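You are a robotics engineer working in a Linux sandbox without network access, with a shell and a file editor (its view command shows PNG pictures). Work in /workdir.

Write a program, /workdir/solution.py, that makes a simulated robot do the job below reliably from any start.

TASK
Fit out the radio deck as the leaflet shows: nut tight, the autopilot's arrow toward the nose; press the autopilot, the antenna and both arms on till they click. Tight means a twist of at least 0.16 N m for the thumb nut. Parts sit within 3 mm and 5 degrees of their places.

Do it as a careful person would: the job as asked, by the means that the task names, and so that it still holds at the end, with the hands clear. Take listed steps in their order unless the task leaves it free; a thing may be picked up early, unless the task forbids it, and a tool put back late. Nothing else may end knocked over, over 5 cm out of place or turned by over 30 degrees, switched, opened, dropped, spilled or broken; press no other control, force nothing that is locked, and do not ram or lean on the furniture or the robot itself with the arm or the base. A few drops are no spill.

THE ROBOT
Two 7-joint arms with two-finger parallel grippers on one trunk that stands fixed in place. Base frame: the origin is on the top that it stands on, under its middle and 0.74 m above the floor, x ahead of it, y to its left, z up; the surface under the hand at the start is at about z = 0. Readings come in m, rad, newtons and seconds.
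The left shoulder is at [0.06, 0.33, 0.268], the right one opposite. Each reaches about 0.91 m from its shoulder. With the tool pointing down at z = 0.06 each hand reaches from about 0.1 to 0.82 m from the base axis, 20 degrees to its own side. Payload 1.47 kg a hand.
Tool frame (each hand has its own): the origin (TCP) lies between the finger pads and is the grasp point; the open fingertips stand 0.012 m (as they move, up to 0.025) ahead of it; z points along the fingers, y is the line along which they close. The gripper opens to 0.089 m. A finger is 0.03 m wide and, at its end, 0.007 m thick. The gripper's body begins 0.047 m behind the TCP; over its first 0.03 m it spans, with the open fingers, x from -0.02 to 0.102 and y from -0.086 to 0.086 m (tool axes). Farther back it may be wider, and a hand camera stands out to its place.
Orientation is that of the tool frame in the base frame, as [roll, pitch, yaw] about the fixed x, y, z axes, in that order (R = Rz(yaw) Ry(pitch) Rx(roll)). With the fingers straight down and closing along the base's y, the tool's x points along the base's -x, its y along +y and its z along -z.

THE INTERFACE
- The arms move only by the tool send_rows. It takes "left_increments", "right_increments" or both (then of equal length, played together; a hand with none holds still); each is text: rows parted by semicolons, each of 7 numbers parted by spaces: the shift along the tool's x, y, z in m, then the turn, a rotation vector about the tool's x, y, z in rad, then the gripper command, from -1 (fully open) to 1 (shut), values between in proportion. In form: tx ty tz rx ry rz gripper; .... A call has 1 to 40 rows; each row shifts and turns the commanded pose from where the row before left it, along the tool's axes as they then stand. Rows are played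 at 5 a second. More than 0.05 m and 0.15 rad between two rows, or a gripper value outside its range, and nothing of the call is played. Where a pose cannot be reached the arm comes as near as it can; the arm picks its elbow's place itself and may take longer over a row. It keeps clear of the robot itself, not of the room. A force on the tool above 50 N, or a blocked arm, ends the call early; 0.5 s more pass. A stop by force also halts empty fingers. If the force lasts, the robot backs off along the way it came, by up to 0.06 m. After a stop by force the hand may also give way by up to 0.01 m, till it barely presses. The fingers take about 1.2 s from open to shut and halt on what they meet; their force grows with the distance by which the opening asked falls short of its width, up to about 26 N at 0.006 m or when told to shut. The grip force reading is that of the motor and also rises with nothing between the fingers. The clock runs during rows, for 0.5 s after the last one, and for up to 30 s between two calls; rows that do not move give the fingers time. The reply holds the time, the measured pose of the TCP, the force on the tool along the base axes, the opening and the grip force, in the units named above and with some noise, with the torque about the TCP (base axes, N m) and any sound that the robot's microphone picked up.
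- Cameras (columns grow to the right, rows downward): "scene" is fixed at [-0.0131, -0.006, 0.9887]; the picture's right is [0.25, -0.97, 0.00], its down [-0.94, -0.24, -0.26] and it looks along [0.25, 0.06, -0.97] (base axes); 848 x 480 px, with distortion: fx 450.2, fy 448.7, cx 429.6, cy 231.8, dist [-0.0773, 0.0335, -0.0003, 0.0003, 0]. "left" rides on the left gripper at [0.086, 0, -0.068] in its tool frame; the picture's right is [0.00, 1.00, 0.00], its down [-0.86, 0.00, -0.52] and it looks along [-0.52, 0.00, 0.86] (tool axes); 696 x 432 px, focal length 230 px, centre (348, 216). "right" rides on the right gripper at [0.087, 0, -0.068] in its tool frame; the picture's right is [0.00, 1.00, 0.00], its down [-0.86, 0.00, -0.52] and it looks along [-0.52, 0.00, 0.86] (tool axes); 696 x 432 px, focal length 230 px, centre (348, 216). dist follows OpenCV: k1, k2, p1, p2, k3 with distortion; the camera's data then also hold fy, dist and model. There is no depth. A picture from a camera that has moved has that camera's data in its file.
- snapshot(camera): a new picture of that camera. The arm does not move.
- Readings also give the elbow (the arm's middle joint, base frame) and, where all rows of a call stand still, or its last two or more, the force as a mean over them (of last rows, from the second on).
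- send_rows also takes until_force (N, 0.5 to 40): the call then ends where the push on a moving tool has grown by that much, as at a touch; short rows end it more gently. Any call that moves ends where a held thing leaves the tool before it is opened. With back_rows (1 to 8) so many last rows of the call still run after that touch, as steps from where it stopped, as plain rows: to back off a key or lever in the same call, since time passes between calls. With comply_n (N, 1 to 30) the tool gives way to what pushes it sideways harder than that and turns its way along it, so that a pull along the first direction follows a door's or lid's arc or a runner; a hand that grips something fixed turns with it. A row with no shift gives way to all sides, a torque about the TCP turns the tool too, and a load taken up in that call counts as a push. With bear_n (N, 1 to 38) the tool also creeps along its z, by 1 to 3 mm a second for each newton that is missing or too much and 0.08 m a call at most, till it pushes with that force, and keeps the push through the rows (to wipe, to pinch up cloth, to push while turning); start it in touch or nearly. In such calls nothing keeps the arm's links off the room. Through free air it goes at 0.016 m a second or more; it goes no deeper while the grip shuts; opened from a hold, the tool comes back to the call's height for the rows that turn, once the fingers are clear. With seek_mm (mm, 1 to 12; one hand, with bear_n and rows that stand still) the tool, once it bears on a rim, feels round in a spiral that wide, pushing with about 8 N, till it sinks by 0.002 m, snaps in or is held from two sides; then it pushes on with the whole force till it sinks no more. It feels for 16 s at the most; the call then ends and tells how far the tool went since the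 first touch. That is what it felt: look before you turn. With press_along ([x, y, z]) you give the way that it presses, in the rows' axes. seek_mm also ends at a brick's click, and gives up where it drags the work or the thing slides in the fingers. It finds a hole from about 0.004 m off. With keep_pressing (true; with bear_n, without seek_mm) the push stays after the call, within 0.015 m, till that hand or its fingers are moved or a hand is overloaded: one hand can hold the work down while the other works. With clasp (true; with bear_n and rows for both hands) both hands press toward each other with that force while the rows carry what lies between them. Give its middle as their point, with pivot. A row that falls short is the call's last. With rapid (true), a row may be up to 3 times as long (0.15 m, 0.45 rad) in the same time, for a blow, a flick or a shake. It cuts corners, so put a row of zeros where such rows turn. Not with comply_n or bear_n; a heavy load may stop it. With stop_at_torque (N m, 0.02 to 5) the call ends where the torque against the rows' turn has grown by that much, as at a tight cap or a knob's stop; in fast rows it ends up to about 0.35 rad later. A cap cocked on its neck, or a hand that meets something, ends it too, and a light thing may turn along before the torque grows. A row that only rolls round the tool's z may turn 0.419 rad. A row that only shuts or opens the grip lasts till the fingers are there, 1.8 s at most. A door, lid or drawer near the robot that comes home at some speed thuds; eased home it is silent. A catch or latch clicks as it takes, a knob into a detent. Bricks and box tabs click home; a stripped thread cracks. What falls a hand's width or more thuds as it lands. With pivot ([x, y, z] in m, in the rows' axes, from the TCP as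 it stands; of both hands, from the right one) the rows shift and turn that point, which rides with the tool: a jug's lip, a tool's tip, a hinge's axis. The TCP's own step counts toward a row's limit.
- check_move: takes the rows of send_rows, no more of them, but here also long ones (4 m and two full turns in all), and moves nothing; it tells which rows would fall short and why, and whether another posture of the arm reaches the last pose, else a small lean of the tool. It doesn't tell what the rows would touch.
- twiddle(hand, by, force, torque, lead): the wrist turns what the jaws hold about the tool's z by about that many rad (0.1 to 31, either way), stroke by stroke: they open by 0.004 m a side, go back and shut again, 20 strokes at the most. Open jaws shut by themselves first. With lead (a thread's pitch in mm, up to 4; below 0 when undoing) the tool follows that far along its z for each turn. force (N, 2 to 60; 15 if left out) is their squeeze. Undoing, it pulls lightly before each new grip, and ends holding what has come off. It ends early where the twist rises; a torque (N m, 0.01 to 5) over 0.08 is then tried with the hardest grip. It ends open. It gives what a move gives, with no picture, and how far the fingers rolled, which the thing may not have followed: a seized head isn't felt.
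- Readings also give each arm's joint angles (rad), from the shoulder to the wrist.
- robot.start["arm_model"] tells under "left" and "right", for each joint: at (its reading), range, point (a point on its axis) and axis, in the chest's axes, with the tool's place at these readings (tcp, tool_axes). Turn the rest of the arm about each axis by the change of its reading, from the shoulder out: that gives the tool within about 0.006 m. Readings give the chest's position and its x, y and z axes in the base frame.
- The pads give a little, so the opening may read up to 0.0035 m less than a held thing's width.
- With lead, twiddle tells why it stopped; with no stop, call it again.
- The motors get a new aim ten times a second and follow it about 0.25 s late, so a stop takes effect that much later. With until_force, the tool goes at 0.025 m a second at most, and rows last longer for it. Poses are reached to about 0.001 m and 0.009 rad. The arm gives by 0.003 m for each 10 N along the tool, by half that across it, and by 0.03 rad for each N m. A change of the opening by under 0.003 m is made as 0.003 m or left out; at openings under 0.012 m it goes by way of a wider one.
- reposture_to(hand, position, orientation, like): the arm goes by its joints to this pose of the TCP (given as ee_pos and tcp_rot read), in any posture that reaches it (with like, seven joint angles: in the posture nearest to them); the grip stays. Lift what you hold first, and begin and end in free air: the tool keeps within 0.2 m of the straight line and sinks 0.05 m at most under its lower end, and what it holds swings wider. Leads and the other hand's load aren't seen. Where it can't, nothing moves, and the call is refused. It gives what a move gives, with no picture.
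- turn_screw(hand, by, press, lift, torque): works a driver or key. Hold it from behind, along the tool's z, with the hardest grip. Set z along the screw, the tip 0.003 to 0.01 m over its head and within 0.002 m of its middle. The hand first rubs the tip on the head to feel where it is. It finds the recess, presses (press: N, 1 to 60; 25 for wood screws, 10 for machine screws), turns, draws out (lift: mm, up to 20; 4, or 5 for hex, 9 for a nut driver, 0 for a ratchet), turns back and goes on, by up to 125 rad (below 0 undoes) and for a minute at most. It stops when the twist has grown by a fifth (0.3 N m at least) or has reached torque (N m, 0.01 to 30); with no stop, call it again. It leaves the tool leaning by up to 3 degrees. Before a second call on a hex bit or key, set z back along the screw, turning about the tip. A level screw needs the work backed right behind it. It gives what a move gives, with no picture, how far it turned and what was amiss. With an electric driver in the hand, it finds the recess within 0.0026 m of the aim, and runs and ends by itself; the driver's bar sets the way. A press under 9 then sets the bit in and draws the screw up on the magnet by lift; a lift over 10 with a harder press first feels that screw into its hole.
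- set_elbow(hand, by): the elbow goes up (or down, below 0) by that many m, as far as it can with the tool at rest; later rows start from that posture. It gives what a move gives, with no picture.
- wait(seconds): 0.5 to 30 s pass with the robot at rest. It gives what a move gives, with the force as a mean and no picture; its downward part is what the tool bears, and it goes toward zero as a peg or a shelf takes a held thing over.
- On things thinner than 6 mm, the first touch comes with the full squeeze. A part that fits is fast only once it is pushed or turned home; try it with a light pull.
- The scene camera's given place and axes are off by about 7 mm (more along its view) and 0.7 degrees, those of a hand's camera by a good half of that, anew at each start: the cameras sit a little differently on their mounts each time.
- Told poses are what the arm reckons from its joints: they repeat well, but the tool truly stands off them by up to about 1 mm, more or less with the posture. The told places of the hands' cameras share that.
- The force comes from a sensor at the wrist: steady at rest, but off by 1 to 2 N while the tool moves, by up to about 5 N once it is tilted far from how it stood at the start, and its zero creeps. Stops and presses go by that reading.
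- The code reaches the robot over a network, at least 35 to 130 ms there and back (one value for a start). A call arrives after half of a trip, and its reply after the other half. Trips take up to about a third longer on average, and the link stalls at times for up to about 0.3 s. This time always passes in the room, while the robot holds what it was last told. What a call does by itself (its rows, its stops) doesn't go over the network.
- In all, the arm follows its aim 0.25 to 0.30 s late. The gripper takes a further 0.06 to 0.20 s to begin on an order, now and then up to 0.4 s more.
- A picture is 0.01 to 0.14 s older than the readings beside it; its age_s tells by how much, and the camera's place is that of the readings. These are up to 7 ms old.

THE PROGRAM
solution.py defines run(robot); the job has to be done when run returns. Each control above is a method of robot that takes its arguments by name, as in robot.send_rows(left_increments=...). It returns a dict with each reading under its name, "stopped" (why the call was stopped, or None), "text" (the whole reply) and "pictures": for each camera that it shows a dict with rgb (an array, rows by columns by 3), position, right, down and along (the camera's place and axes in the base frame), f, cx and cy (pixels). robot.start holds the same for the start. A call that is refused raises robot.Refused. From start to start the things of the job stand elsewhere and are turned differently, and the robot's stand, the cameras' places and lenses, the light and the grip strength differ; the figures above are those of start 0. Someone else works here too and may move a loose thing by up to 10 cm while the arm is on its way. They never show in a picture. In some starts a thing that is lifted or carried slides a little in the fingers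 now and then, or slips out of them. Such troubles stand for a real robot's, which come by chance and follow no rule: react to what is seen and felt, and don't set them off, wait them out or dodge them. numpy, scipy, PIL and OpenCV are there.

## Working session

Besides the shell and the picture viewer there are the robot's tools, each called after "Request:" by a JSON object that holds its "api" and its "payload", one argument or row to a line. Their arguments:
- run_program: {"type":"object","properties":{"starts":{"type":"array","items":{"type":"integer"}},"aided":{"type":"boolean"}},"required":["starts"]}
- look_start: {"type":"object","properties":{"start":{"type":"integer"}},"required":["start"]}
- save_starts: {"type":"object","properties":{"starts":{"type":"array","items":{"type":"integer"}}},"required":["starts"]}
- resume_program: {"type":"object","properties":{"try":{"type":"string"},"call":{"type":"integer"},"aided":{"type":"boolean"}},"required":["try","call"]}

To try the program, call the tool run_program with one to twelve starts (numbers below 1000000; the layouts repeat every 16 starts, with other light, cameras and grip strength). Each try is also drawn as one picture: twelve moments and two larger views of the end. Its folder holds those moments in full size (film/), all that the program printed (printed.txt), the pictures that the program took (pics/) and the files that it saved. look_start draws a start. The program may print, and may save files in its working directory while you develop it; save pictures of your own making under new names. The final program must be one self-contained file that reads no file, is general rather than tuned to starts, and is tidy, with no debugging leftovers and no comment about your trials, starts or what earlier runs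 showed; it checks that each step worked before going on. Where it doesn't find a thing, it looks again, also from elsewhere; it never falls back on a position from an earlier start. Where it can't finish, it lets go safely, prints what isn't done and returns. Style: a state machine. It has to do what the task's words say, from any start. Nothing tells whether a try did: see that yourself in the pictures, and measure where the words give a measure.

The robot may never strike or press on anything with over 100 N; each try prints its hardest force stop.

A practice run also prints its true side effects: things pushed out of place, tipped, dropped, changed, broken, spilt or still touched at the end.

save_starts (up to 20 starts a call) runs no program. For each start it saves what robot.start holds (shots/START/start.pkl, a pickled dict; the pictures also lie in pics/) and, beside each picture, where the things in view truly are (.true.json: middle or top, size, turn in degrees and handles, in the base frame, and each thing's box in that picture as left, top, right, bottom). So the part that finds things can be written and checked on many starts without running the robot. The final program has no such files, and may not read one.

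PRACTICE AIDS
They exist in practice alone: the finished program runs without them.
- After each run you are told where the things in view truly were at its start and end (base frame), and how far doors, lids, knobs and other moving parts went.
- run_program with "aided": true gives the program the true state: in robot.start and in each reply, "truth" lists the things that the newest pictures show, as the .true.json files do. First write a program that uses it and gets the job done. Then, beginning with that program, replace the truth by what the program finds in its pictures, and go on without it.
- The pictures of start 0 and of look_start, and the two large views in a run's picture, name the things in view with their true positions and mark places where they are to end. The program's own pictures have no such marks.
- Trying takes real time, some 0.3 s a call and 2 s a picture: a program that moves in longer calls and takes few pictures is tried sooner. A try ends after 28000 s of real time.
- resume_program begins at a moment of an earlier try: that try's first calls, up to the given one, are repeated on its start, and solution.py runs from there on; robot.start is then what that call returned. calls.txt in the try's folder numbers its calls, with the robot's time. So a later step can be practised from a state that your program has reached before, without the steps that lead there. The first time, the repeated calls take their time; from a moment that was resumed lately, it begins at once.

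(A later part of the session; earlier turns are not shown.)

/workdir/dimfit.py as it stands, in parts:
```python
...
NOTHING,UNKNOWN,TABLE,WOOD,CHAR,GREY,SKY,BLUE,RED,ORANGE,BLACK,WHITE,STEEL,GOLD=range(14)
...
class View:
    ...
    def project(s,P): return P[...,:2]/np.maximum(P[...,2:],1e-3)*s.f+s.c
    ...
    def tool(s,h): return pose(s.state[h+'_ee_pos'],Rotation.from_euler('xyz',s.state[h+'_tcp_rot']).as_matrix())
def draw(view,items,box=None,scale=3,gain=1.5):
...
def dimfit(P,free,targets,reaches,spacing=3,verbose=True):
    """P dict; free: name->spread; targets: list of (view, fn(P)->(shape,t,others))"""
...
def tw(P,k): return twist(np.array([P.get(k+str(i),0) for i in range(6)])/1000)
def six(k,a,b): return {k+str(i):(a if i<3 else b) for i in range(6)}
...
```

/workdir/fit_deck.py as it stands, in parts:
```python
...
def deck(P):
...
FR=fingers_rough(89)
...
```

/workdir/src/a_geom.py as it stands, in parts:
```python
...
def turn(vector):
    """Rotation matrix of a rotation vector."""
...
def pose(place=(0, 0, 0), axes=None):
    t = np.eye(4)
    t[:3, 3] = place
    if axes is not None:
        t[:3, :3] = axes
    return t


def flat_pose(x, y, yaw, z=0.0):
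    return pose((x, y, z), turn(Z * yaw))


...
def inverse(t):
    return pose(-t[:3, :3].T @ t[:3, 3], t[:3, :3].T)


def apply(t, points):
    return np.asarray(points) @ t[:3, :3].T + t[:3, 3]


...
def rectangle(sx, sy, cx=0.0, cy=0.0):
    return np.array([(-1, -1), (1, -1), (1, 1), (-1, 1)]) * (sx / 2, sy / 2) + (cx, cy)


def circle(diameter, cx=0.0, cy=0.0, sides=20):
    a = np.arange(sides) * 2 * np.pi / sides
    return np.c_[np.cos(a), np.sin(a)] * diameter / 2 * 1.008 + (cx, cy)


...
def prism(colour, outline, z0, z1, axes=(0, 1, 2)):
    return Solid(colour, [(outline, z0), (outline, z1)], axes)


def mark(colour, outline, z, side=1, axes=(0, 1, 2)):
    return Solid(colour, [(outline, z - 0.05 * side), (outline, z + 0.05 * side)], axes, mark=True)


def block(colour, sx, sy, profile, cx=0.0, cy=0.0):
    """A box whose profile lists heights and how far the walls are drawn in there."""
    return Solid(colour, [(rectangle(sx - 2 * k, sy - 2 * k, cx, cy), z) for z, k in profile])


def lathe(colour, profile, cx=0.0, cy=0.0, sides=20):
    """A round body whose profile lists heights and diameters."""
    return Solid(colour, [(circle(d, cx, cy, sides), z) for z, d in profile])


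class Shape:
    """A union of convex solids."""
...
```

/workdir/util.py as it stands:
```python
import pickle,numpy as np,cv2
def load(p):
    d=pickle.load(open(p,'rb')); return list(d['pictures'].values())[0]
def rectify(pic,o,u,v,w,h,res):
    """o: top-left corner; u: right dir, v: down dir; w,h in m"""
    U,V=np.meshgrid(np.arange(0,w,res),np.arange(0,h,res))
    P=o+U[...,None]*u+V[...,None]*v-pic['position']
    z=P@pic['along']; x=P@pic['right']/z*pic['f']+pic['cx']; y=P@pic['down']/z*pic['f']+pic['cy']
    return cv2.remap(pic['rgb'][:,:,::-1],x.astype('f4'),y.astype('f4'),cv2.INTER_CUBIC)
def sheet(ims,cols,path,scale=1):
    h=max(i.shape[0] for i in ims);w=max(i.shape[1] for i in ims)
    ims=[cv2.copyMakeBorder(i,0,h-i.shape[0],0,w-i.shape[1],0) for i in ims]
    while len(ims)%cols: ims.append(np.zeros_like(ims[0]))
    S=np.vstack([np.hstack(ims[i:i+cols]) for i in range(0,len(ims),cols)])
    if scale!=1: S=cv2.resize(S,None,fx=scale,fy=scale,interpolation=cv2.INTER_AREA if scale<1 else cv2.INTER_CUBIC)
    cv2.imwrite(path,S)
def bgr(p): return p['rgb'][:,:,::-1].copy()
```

View /workdir/view/a.png

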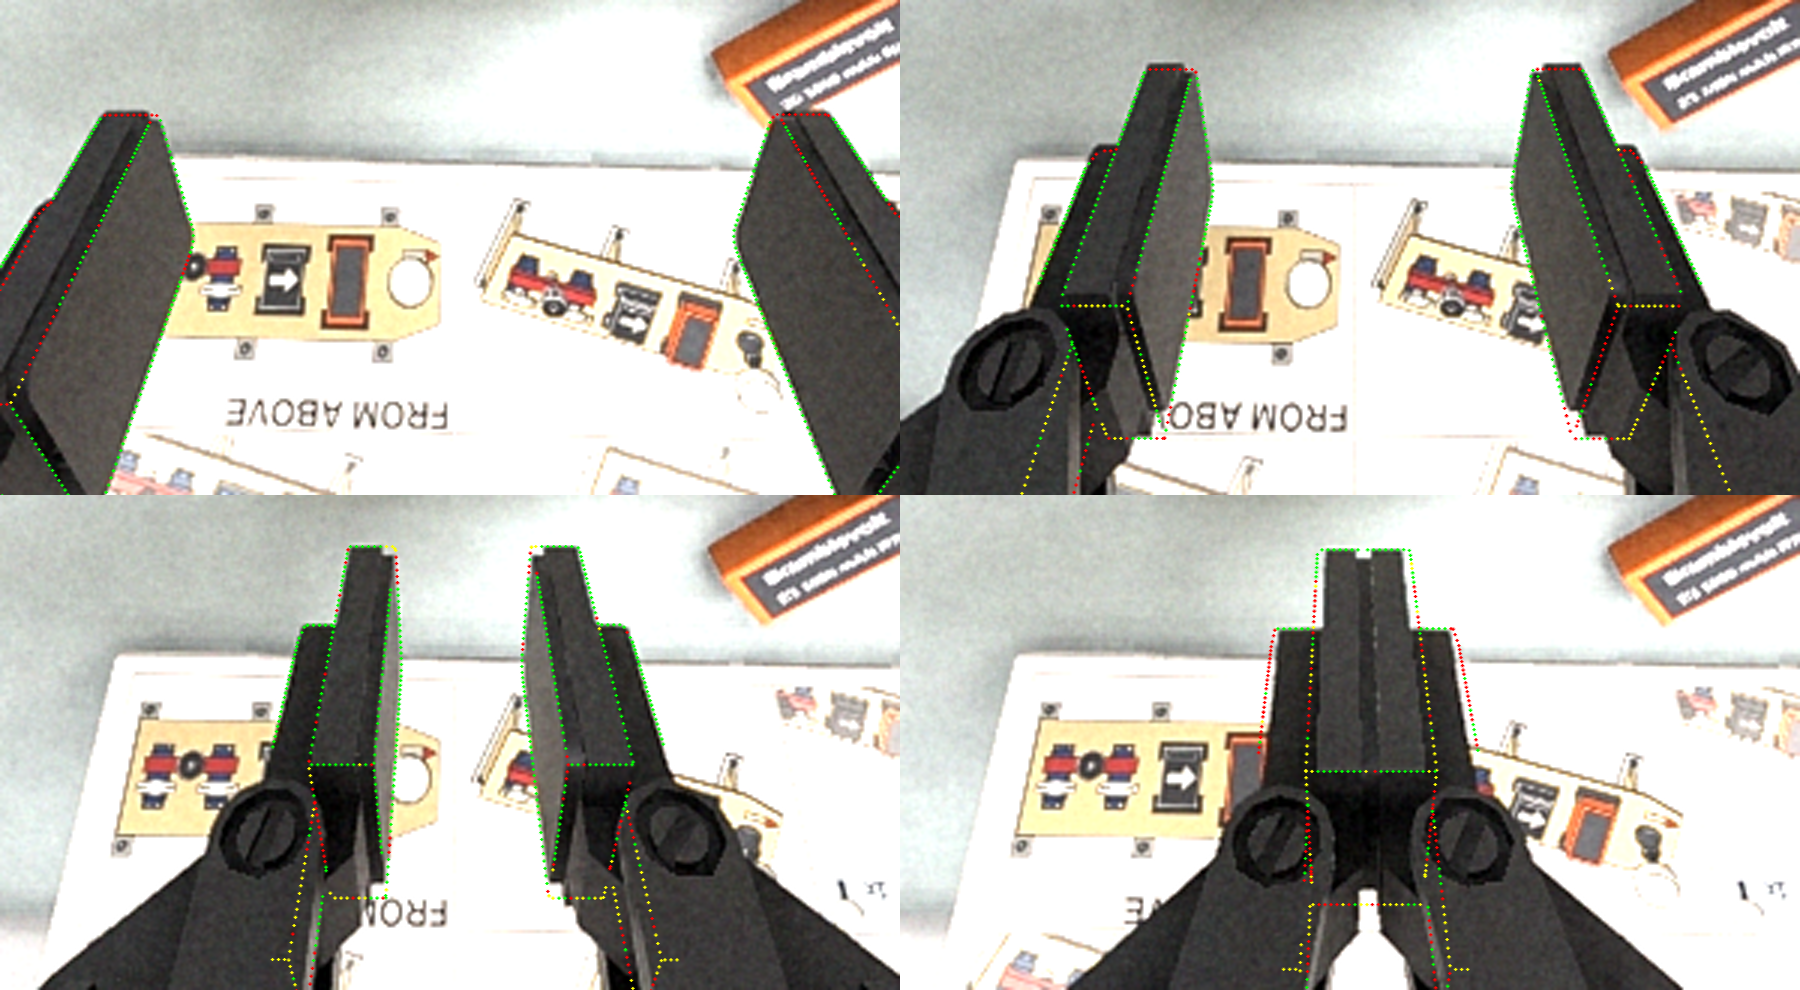

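```bash
cd /workdir
cat > fit_parts.py <<'EOF'
from fit_deck import *
P0=pickle.load(open('deckP2.pkl','rb'))
def fing_(w,tip,P):
    S=[]
    def ol(hw,tip,r,ln): return np.array([(-hw,tip-ln),(hw,tip-ln),(hw,tip-r),(hw-0.3*r,tip-0.3*r),(hw-r,tip),(r-hw,tip),(0.3*r-hw,tip-0.3*r),(-hw,tip-r)])
    for s in (-1,1):
        S.append(prism(BLACK,ol(P['pw_']/2,tip-P['pt'],P['pr'],P['len']-2*P['pt']),s*w/2,s*(w/2+P['pth']),(0,2,1)))
        S.append(prism(BLACK,ol(P['fw']/2,tip,P['r'],P['len']),s*(w/2+P['pth']),s*(w/2+P['th']),(0,2,1)))
        S.append(prism(BLACK,ol(P['bw_']/2,tip-P['b0'],P['br'],45),s*(w/2+P['th']),s*(w/2+P['bth']),(0,2,1)))
        S.append(prism(UNKNOWN,rectangle(28,70,0,s*(w/2+39)),tip-90,tip-39))
    return Shape(S)
FD=dict(pw_=29,pt=0.7,pr=3,pth=2,len=39,fw=31,r=4,th=7,bw_=17,b0=8,br=7,bth=13.5)
@cached
def fing(P): return fing_(P['w'],P['tip'],P)
def tipz(w): return np.interp(w,[0,11,22,36,53,71,89],[24.7,25.2,25.2,24.4,21.2,17,11.6])
@cached
def servo(P):
    S=[block(BLUE,P['L'],P['Wd'],[(0,P['c']),(P['c'],0),(P['h']-P['c2'],0),(P['h'],P['c2'])]),prism(BLUE,rectangle(P['tl'],P['tw']),P['t0'],P['t1']),
       lathe(BLUE,[(P['h'],P['bd']),(P['bh_'],P['bd'])],P['x']),lathe(GOLD,[(P['bh_'],P['gd']),(P['gh']-0.8,P['gd']),(P['gh'],P['gd']-1.6)],P['x'],0,12)]
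    for s in (-1,1): S.append(mark(WHITE,rectangle(P['ll'],P['lh'],0,P['lz']),s*P['Wd']/2,s,(0,2,1)))
    return Shape(S)
@cached
def bar(P):
    S=[prism(RED,rectangle(P['L'],P['Wd']),P['h0'],P['h'])]+[block(RED,P['lt'],P['Wd'],[(0,0.8),(0.8,0),(P['h0'],0)],s*(P['L']-P['lt'])/2) for s in (-1,1)]
    return Shape(S+[mark(BLACK,circle(P['d'],sides=12),P['h']),mark(BLACK,circle(P['d2'],sides=12),P['h0'],-1)])
@cached
def arm(P):
    L=P['L']/2;e=P['e']/2;w=P['Wd']/2
    return Shape([lathe(WHITE,[(0,P['d']-1),(0.5,P['d']),(P['h0'],P['d'])]),prism(WHITE,np.array([(-L,-e),(0,-w),(L,-e),(L,e),(0,w),(-L,e)]),P['h0'],P['h']),mark(GREY,circle(P['d2'],sides=12),0,-1)])
@cached
def nut(P): return Shape([lathe(BLACK,[(0,P['d0']),(P['h0'],P['d0'])]),lathe(BLACK,[(P['h0'],P['d']),(P['h'],P['d'])]),mark(BLACK,circle(P['d2'],sides=12),P['h'])])
@cached
def autopilot(P):
    h=P['h']
    S=[block(BLACK,P['L'],P['Wd'],[(0,P['c']),(P['c'],0),(h-P['c2'],0),(h,P['c2'])]),mark(WHITE,np.array([(P['ax']-P['a1'],P['y1']),(P['ax']+P['a1'],P['y1']),(P['ax'],P['y2'])]),h),
       mark(WHITE,rectangle(2*P['a0'],P['y1']-P['y0'],P['ax'],(P['y1']+P['y0'])/2),h)]
    for s in (-1,1): S.append(mark(STEEL,rectangle(P['qw'],P['qh'],s*P['qy'],P['qz']),P['L']/2,1,(1,2,0)))
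    return Shape(S)
@cached
def battery(P):
    h=P['h'];c=P['c']
    return Shape([block(ORANGE,P['L'],P['Wd'],[(0,c),(c,0),(h-c,0),(h,c)]),mark(GREY,rectangle(P['ll'],P['lw']),h)])
@cached
def antenna(P): return Shape([lathe(BLACK,[(0,P['d0']-2),(1,P['d0']),(P['h0'],P['d0'])],sides=12),lathe(WHITE,[(P['h0'],P['d']-P['k0']),(P['h0']+P['e0'],P['d']),(P['h']-P['e1'],P['d']),(P['h'],P['d']-P['k1'])],sides=24)])
@cached
def strip(P):
    S=[block(GREY,P['L'],P['Wd'],[(0,0),(P['h']-1,0),(P['h'],1)])]
    S+=[lathe(GREY,[(P['h'],P['d0']),(P['h0'],P['d0'])],0,0,12),lathe(STEEL,[(P['h0'],P['d1']),(P['h1'],P['d1'])],0,0,12)]
    return Shape(S)
@cached
def holder(P): return Shape([lathe(GREY,[(0,P['d']),(P['h0'],P['d'])],sides=24),lathe(GREY,[(P['h0'],P['d0']),(P['h'],P['d0'])]),mark(BLACK,circle(P['d2'],sides=12),P['h'])])
def calib(paths,hand):
    V=[View(p) for p in paths]
    M=np.mean([inverse(v.tool(hand))@v.told for v in V],0); M[:3,:3]=Rotation.from_matrix(M[:3,:3]).as_matrix()
    P=dict(P0); P.update({k:0 for k in six('c',1,1)}); P['H']=34.7
    def mk(v): return v,lambda P:(deck(P),inverse(v.told@tw(P,'c'))@flat_pose(P['dx']/1000,P['dy']/1000,P['da']/1000),[(FR,inverse(M@tw(P,'c')))])
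    P,O=dimfit(P,dict(six('c',4,10),dx=10,dy=10,da=30),[mk(v) for v in V],[14,10,8,5,3,2])
    return M,tw(P,'c')
def box(v,t,sh,m=1.25):
    c=apply(t,sh.middle); u=v.project(c); r=sh.radius/c[2]*v.f*m
    return (u[0]-r,u[1]-r,u[0]+r,u[1]+r)
def show(T,O,P,sel,size=270):
    out=[]
    for i in sel:
        v,fn=T[i]; sh,t,_=fn(P); b=box(v,t,sh); b=[max(0,int(k)) for k in b]
        out.append(draw(v,[O[i]],b,size/max(b[2]-b[0],b[3]-b[1]),2.0))
    return out
if __name__=='__main__':
    M7,C7=calib(sorted(glob.glob('runs/007_start0/deck*.pkl')),'left')
    M8,C8=calib(sorted(glob.glob('runs/008_start4/deck*.pkl')),'left')
    pickle.dump((M7,C7,M8,C8),open('cal.pkl','wb'))
    ims=[]
    def part(nm,fn,dims,fixed,T0,run,tags,C,M,side=()):
        print('==',nm)
        P=dict(dims); T=[]; free=six('o',3,30)
        for k in free: P[k]=0
        def mk(v,i):
            w=v.state['left_opening']*1000; F=fing_(w,tipz(w),FD)
            return v,lambda P:(fn(P),inverse(v.told@C)@T0@tw(P,'o'),[(F,inverse(M@C))])
        for i,tg in enumerate(tags): T.append(mk(View(f'runs/{run}/{tg}.pkl'),i))
        free.update(o3=3,o4=3) if abs(T0[2,2])>0.99 else None
        P,O=dimfit(P,free,T,[8,6,4,3],2,False)
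        if side:
            g=View(f'runs/{run}/{nm}_grip.pkl'); hold=inverse(g.tool('left'))@T0@tw(P,'o'); w=g.state['left_opening']*1000; F=fing_(w,tipz(w),FD)
            def mk2(v,i):
                B=inverse(v.told)@v.tool('left')
                return v,lambda P:(fn(P),B@tw(P,f'_s{i}')@hold,[(F,B@tw(P,f'_s{i}'))])
            for i in side:
                v=View(f'runs/{run}/{nm}_{i}.pkl'); t=mk2(v,i); f=six(f'_s{i}',4,12)
                for k in f: P[k]=0
                P,_=dimfit(P,f,[t,(v,lambda P,t=t:(lambda r:(*r[2][0],[r[:2]]))(t[1](P)))],[20,14,10,6,4,3],2,False)
                T.append(t); free.update(six(f'_s{i}',2,10))
        free.update({k:1.5 for k in dims if k not in fixed})
        P,O=dimfit(P,free,T,[5,4,3,3,2,2],2)
        ims.extend((show(T,O,P,range(len(T)))+[np.zeros((5,5,3),'u1')]*7)[:7])
    L=['look0','look1','hover','at']
    def tg(nm,L=L): return [f'{nm}_{t}' for t in L]
    part('servo',servo,dict(L=40,Wd=20,c=1,c2=0.8,h=37,tl=54,tw=20,t0=27.5,t1=30,bd=13,bh_=39,x=10,gd=6,gh=44.5,ll=30,lh=18,lz=14),('Wd',),flat_pose(.312,-.219,rad(-42)),'008_start4',tg('servo'),C8,M8,(0,1,2))
    part('bar',bar,dict(L=86,Wd=13,h0=6,h=13,lt=4,d=7,d2=7),('Wd',),flat_pose(.255,-.101,rad(158)),'008_start4',tg('bar'),C8,M8,(0,1,4))
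    part('arm',arm,dict(L=36,e=7,Wd=12,d=12,h0=6,h=10,d2=6.5),('Wd',),flat_pose(.205,.095,rad(-8),.014),'008_start4',tg('arm'),C8,M8,(1,2,3,4))
    part('nut',nut,dict(d0=13,h0=9,d=24.5,h=20,d2=6),('h',),flat_pose(.394,.255,0),'007_start0',tg('nut',['hover','at']),C7,M7,(0,2))
    part('antenna',antenna,dict(d0=10,h0=45,d=42,k0=3,e0=1.5,h=58,e1=3,k1=6),('d',),pose((.506,.401,.021),turn(X*rad(90))),'008_start4',tg('antenna'),C8,M8,(0,4,5))
    sheet(ims,7,'view/a.png')
EOF
time python3 fit_parts.py | sed 's/(0\.[0-9]*)//g'
```

```text
n 9710 median miss 0.153
c0=0.07 c1=0.96 c2=-0.26 c3=0.94 c4=7.67 c5=-4.53 dx=311.84 dy=40.69 da=0.59
n 5714 median miss 0.177
c0=-5.31 c1=0.57 c2=9.69 c3=1.81 c4=0.68 c5=-2.79 dx=311.46 dy=40.55 da=0.66
== servo
n 1884 median miss 0.287
o0=-0.73 o1=0.28 o2=-0.51 o3=0.60(2.58) o4=0.28(2.74) o5=-8.21(3.01) L=39.88 c=1.67 c2=0.59 h=36.51 tl=53.80 tw=18.67 t0=27.26 t1=29.71 bd=13.01 bh_=38.48 x=9.43 gd=4.33 gh=45.68 ll=30.20 lh=17.17 lz=15.14
== bar
n 1899 median miss 0.234
o0=0.74 o1=-0.57 o2=0.46 o3=0.59(2.93) o4=-0.69(2.33) o5=4.54(1.31) L=85.89 h0=5.83 h=12.48 lt=3.85 d=6.51 d2=7.01
== arm
n 832 median miss 0.285
o0=-0.61 o1=0.18 o2=1.19 o3=-0.35(2.98) o4=0.30(2.93) o5=-4.87(5.48) L=36.02 e=6.97 d=12.21 h0=6.46 h=9.96 d2=5.01
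== nut
n 489 median miss 0.277
o0=-0.93 o1=0.75 o2=-0.48 o3=-0.20(2.98) o4=0.00(2.95) o5=-2.36(28.05) d0=13.98 h0=8.82 d=25.51 d2=6.00(1.50)
== antenna
n 1188 median miss 0.239
o0=-0.42 o1=0.30 o2=-0.47 o3=-0.85(3.72) o4=-1.00(2.34) o5=0.35(22.02) d0=9.17 h0=44.14 k0=4.36 e0=1.54 h=57.66 e1=3.63 k1=4.71
real	0m6.861s
user	0m8.439s
sys	0m0.295s
```

View /workdir/view/a.png

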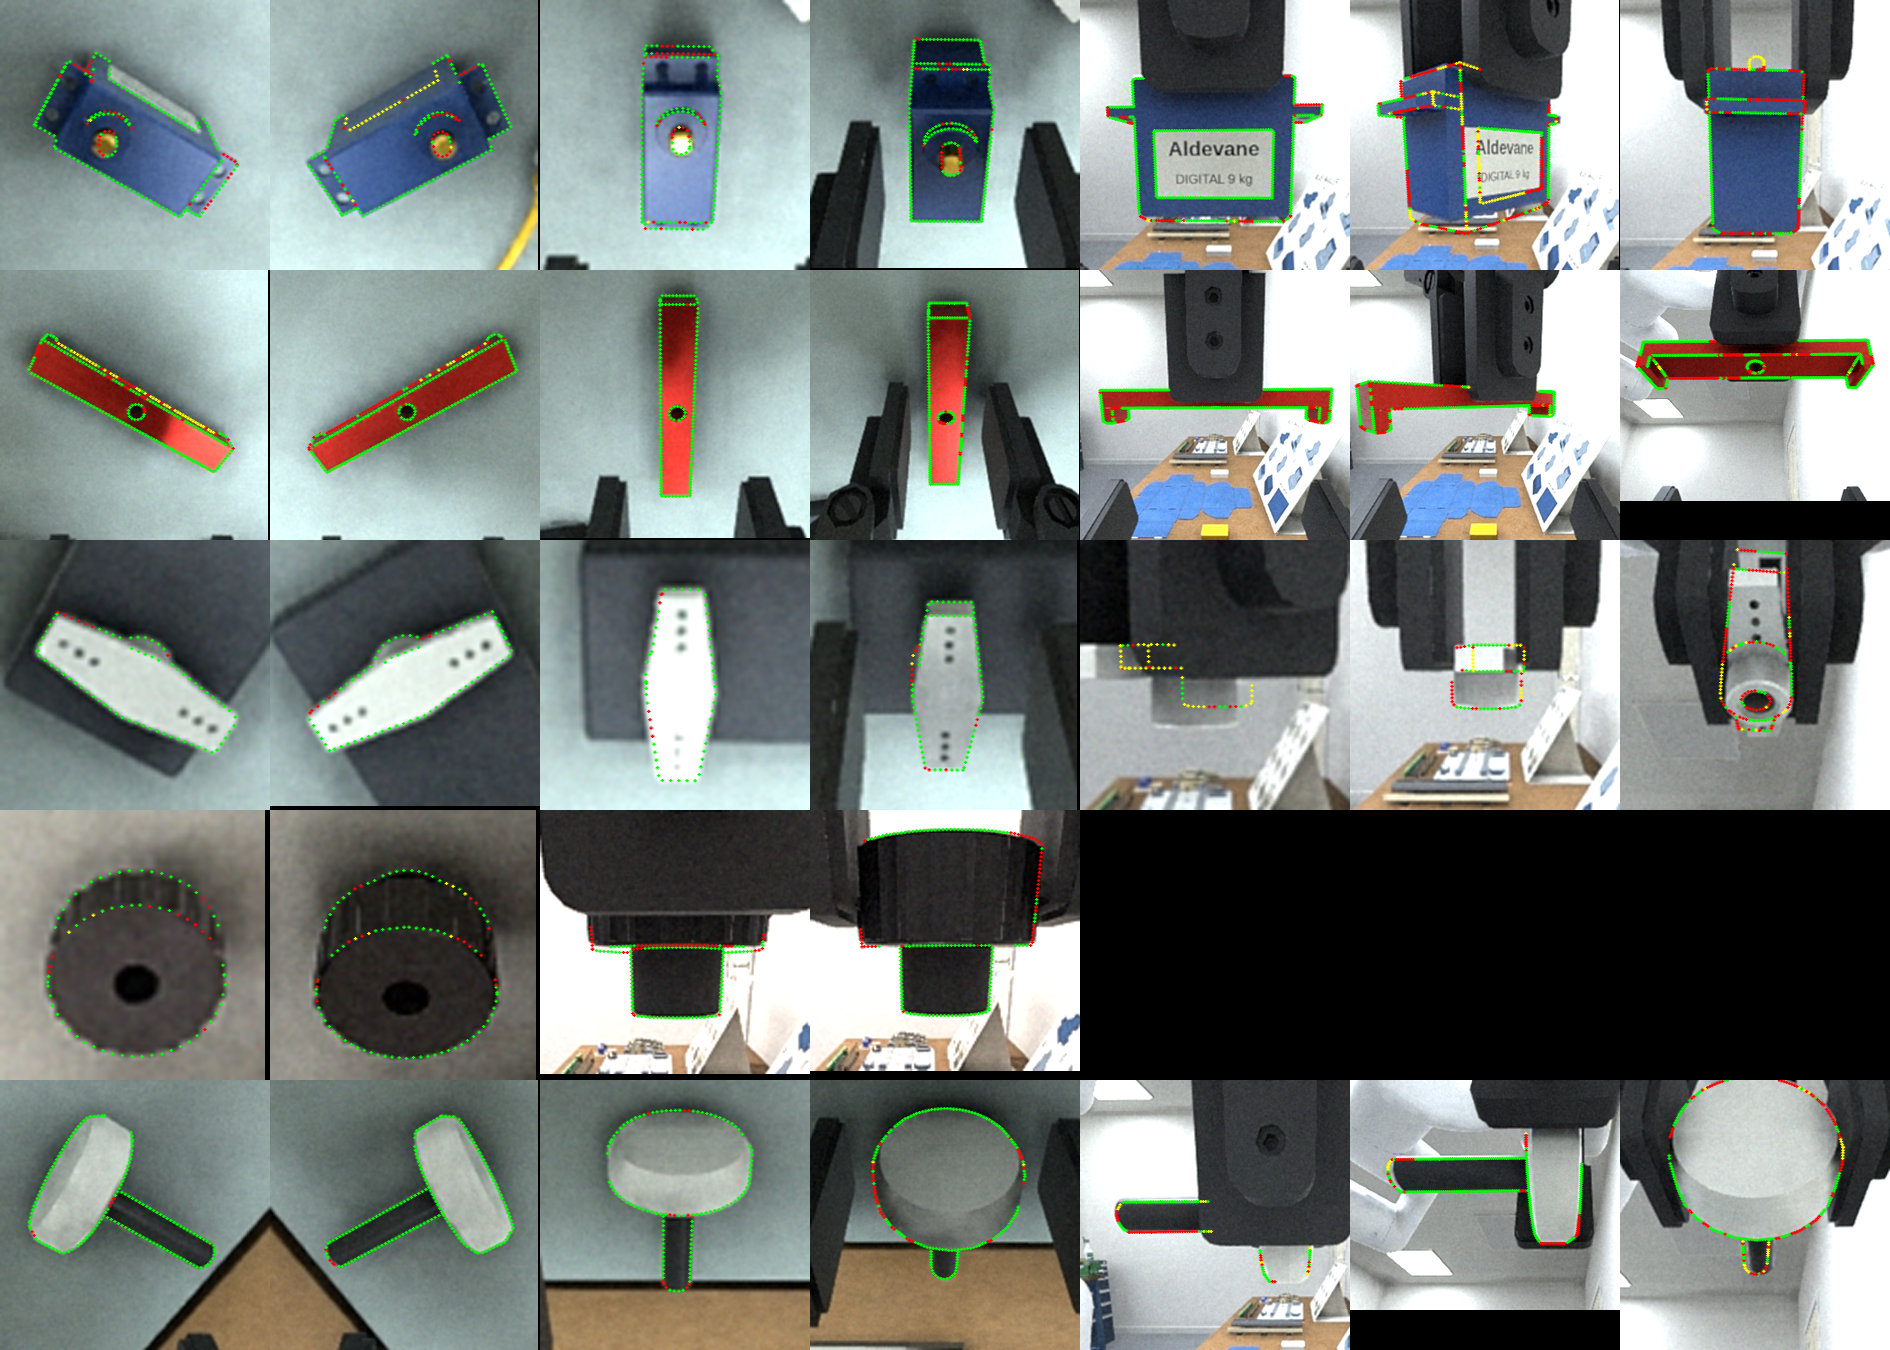

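```bash
cd /workdir; cat > fit_parts2.py <<'EOF'
from fit_parts import *
M7,C7,M8,C8=pickle.load(open('cal.pkl','rb'))
ims=[]; RC={}
def part(nm,fn,dims,fixed,T0,run,tags,C,M,side=(),learn=False,sel=None):
    print('==',nm)
    P=dict(dims); T=[]; free=six('o',3,30)
    for k in free: P[k]=0
    def mk(v,i):
        w=v.state['left_opening']*1000; F=fing_(w,tipz(w),FD)
        return v,lambda P:(fn(P),inverse(v.told@C)@T0@tw(P,'o'),[(F,inverse(M@C))])
    for i,tg in enumerate(tags): T.append(mk(View(f'runs/{run}/{tg}.pkl'),i))
    free.update(o3=3,o4=3) if abs(T0[2,2])>0.99 else None
    P,O=dimfit(P,free,T,[8,6,4,3],2,False)
    if side:
        g=View(f'runs/{run}/{nm}_grip.pkl'); hold=inverse(g.tool('left'))@T0@tw(P,'o'); w=g.state['left_opening']*1000; F=fing_(w,tipz(w),FD)
        if nm not in('arm',): hold[1,3]-=apply(hold,fn(P).middle)[1]
        def mk2(v,i):
            B=inverse(v.told)@v.tool('left')
            return v,lambda P:(fn(P),RC.get(run,np.eye(4))@tw(P,'r')@B@tw(P,f'_s{i}')@hold,[(F,RC.get(run,np.eye(4))@tw(P,'r')@B@tw(P,f'_s{i}'))])
        S=[mk2(View(f'runs/{run}/{nm}_{i}.pkl'),i) for i in side]
        f=six('r',6 if learn else 1,10 if learn else 3)
        for k in f: P[k]=0
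        P,_=dimfit(P,f,S+[(t[0],lambda P,t=t:(lambda r:(*r[2][0],[r[:2]]))(t[1](P))) for t in S],[24,20,14,10,6,4,3] if learn else [5,4,3],2,False)
        for i in side:
            for k in six(f'_s{i}',1,1): P[k]=0
            free.update(six(f'_s{i}',0.8,4))
        T+=S
    free.update({k:1.0 for k in dims if k not in fixed})
    P,O=dimfit(P,free,T,[4,3,3,2,2],2)
    if learn: RC[run]=tw(P,'r')
    ims.extend(show(T,O,P,sel or range(len(T)),230))
L=['look0','look1','hover','at']
def tg(nm,L=L): return [f'{nm}_{t}' for t in L]
part('bar',bar,dict(L=86,Wd=13,h0=6,h=13,lt=4,d=6.6,d2=7),('Wd',),flat_pose(.255,-.101,rad(158)),'008_start4',tg('bar'),C8,M8,(0,1,2,3,4,5),True,[4])
part('servo',servo,dict(L=40,Wd=20,c=1,c2=0.5,h=37,tl=54,tw=19,t0=27.5,t1=30,bd=13,bh_=39,x=10,gd=5.6,gh=44.5,ll=30,lh=17,lz=15),('Wd',),flat_pose(.312,-.219,rad(-42)),'008_start4',tg('servo'),C8,M8,(0,1,2,4,5),sel=[0,4,5,6])
part('arm',arm,dict(L=36,e=7,Wd=12,d=12,h0=6,h=10,d2=6),('Wd',),flat_pose(.205,.095,rad(-8),.014),'008_start4',tg('arm'),C8,M8,(0,1,2,3,4,5),sel=[5,6,7,8])
part('antenna',antenna,dict(d0=9.4,h0=44,d=42,k0=4,e0=1.5,h=58,e1=3.5,k1=5),('d',),pose((.506,.401,.021),turn(X*rad(90))),'008_start4',tg('antenna'),C8,M8,(0,1,2,3,4,5),sel=[4,5,8])
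part('servo',servo,dict(L=40,Wd=20,c=1,c2=0.5,h=37,tl=54,tw=19,t0=27.5,t1=30,bd=13,bh_=39,x=10,gd=5.6,gh=44.5,ll=30,lh=17,lz=15),('Wd',),flat_pose(.270,-.152,rad(-102)),'007_start0',tg('servo',['hover','at']),C7,M7,(0,1,2),True,sel=[2,4])
dk=[f'deck{i:02d}' for i in (2,3,4,6,7,8,9,10)]
part('autopilot',autopilot,dict(L=50,Wd=36,c=1,c2=1,h=17,ax=-3,a1=8,a0=3.5,y0=-13,y1=2,y2=13,qw=10,qh=5,qy=8,qz=8),('Wd',),flat_pose(.176,.139,rad(-6+0)),'007_start0',tg('autopilot',['hover','at'])+['deck02','deck03','deck08','arm_hover'],C7,M7,(),sel=[0,1,2,5])
part('pack',battery,dict(L=70,Wd=34,c=1.2,h=20,ll=60,lw=26),('Wd',),flat_pose(.405,.187,rad(130)),'007_start0',tg('pack',['hover','at'])+['deck09','deck10','deck07'],C7,M7,(),sel=[0,1,2])
part('strip',strip,dict(L=144,Wd=40,h=8,d0=10,h0=13,d1=5.5,h1=19),(),flat_pose(.197,.041,rad(-98)),'008_start4',tg('arm')+['arm_held'],C8,M8,(),sel=[0,4])
part('holder',holder,dict(d=48,h0=3,d0=18,h=20,d2=10),(),flat_pose(.402,.335,0),'007_start0',['deck09','deck10','deck07','nut_hover'],C7,M7,(),sel=[0])
sheet(ims,8,'view/a.png')
print('fingers')
for run,M,C,names in [('007_start0',M7,C7,['deck00','deck05','servo_hover','bar_hover','autopilot_hover','pack_hover']),('008_start4',M8,C8,['deck00','deck03','servo_hover','bar_hover','antenna_hover','antenna_look0'])]:
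    V=[View(f'runs/{run}/{n}.pkl') for n in names]
    P=dict(FD,dw=0,**{f'tip{i}':tipz(v.state['left_opening']*1000) for i,v in enumerate(V)},**{k:0 for k in six('e',1,1)})
    T=[(v,lambda P,i=i,v=v:(fing(dict(P,w=v.state['left_opening']*1000+P['dw'],tip=P[f'tip{i}'])),inverse(M@C@tw(P,'e')),[])) for i,v in enumerate(V)]
    print([v.state['left_opening'] for v in V])
    dimfit(P,dict({k:1 for k in FD},dw=0.5,**{f'tip{i}':1.5 for i in range(len(V))},**six('e',0.3,0.5)),T,[4,3,2,2],2)
EOF
time python3 fit_parts2.py | sed 's/([0-9.]*)//g'
```

```text
== bar
n 2647 median miss 0.276
o0=0.86 o1=-0.57 o2=0.25 o3=0.52 o4=0.36 o5=4.48 L=86.26 h0=5.92 h=12.61 lt=3.84 d=6.57 d2=6.89
== servo
n 2609 median miss 0.202
o0=-0.72 o1=0.27 o2=0.26 o3=0.45 o4=-1.16 o5=-6.92 L=39.91 c=1.35 c2=1.13 h=36.25 tl=53.81 tw=18.88 t0=26.03 t1=28.54 bd=13.35 bh_=38.15 x=9.62 gd=4.38 gh=45.01 ll=30.16 lh=17.21 lz=13.93
== arm
n 1047 median miss 0.303
o0=-0.84 o1=0.20 o2=1.66 o3=-0.34 o4=-0.28 o5=-5.23 L=36.53 e=7.28 d=12.46 h0=5.75 h=9.52 d2=6.06
== antenna
n 2019 median miss 0.257
o0=-0.47 o1=0.11 o2=-0.38 o3=-3.46 o4=-0.79 o5=3.13 d0=9.70 h0=44.02 k0=4.21 e0=1.59 h=57.56 e1=3.47 k1=4.77
== servo
n 1686 median miss 0.158
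o0=-0.82 o1=-0.62 o2=0.15 o3=-0.01 o4=0.23 o5=0.47 L=40.00 c=1.73 c2=0.82 h=36.45 tl=53.99 tw=18.94 t0=26.44 t1=28.99 bd=13.10 bh_=38.53 x=9.78 gd=4.73 gh=44.77 ll=30.14 lh=17.21 lz=14.32
== autopilot
n 968 median miss 0.169
o0=-0.77 o1=1.08 o2=0.63 o3=-0.86 o4=-0.68 o5=1.80 L=50.04 c=1.29 c2=1.73 h=17.01 ax=-0.41 a1=7.36 a0=4.06 y0=-13.11 y1=1.26 y2=13.03 qw=9.97 qh=5.14 qy=7.97 qz=7.78
== pack
n 1358 median miss 0.165
o0=0.67 o1=-0.62 o2=-0.51 o3=-2.67 o4=2.05 o5=6.65 L=70.16 c=1.84 h=20.13 ll=60.05 lw=26.90
== strip
n 1270 median miss 0.219
o0=-0.82 o1=-0.82 o2=1.76 o3=0.73 o4=0.51 o5=-6.11 L=143.18 Wd=39.26 h=8.90 d0=9.98 h0=12.52 d1=3.64 h1=17.94
== holder
n 496 median miss 0.125
o0=-0.40 o1=0.70 o2=1.11 o3=-0.52 o4=0.12 o5=-4.30 d=47.79 h0=2.96 d0=16.63 h=18.06 d2=10.52
fingers
[0.0889, 0.0889, 0.0395, 0.0333, 0.056, 0.0539]
n 3999 median miss 0.151
pw_=29.23 pt=1.18 pr=2.80 pth=2.05 len=39.65 fw=31.64 r=3.68 th=6.93 bw_=15.99 b0=7.87 br=6.17 bth=13.72 dw=0.07 tip0=11.35 tip1=11.34 tip2=23.25 tip3=23.92 tip4=20.92 tip5=21.11 e0=0.24 e1=0.05 e2=0.09 e3=0.07 e4=0.09 e5=0.19
[0.0887, 0.0887, 0.0355, 0.0292, 0.0585, 0.0417]
n 4355 median miss 0.2
pw_=29.12 pt=0.16 pr=2.90 pth=2.06 len=37.57 fw=31.32 r=2.06 th=6.93 bw_=15.95 b0=7.15 br=5.85 bth=13.60 dw=0.07 tip0=10.28 tip1=10.28 tip2=22.33 tip3=22.98 tip4=19.50 tip5=22.21 e0=0.08 e1=-0.15 e2=0.30 e3=0.23 e4=-0.11 e5=-0.36
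real	0m9.904s
user	0m13.352s
sys	0m0.234s
```

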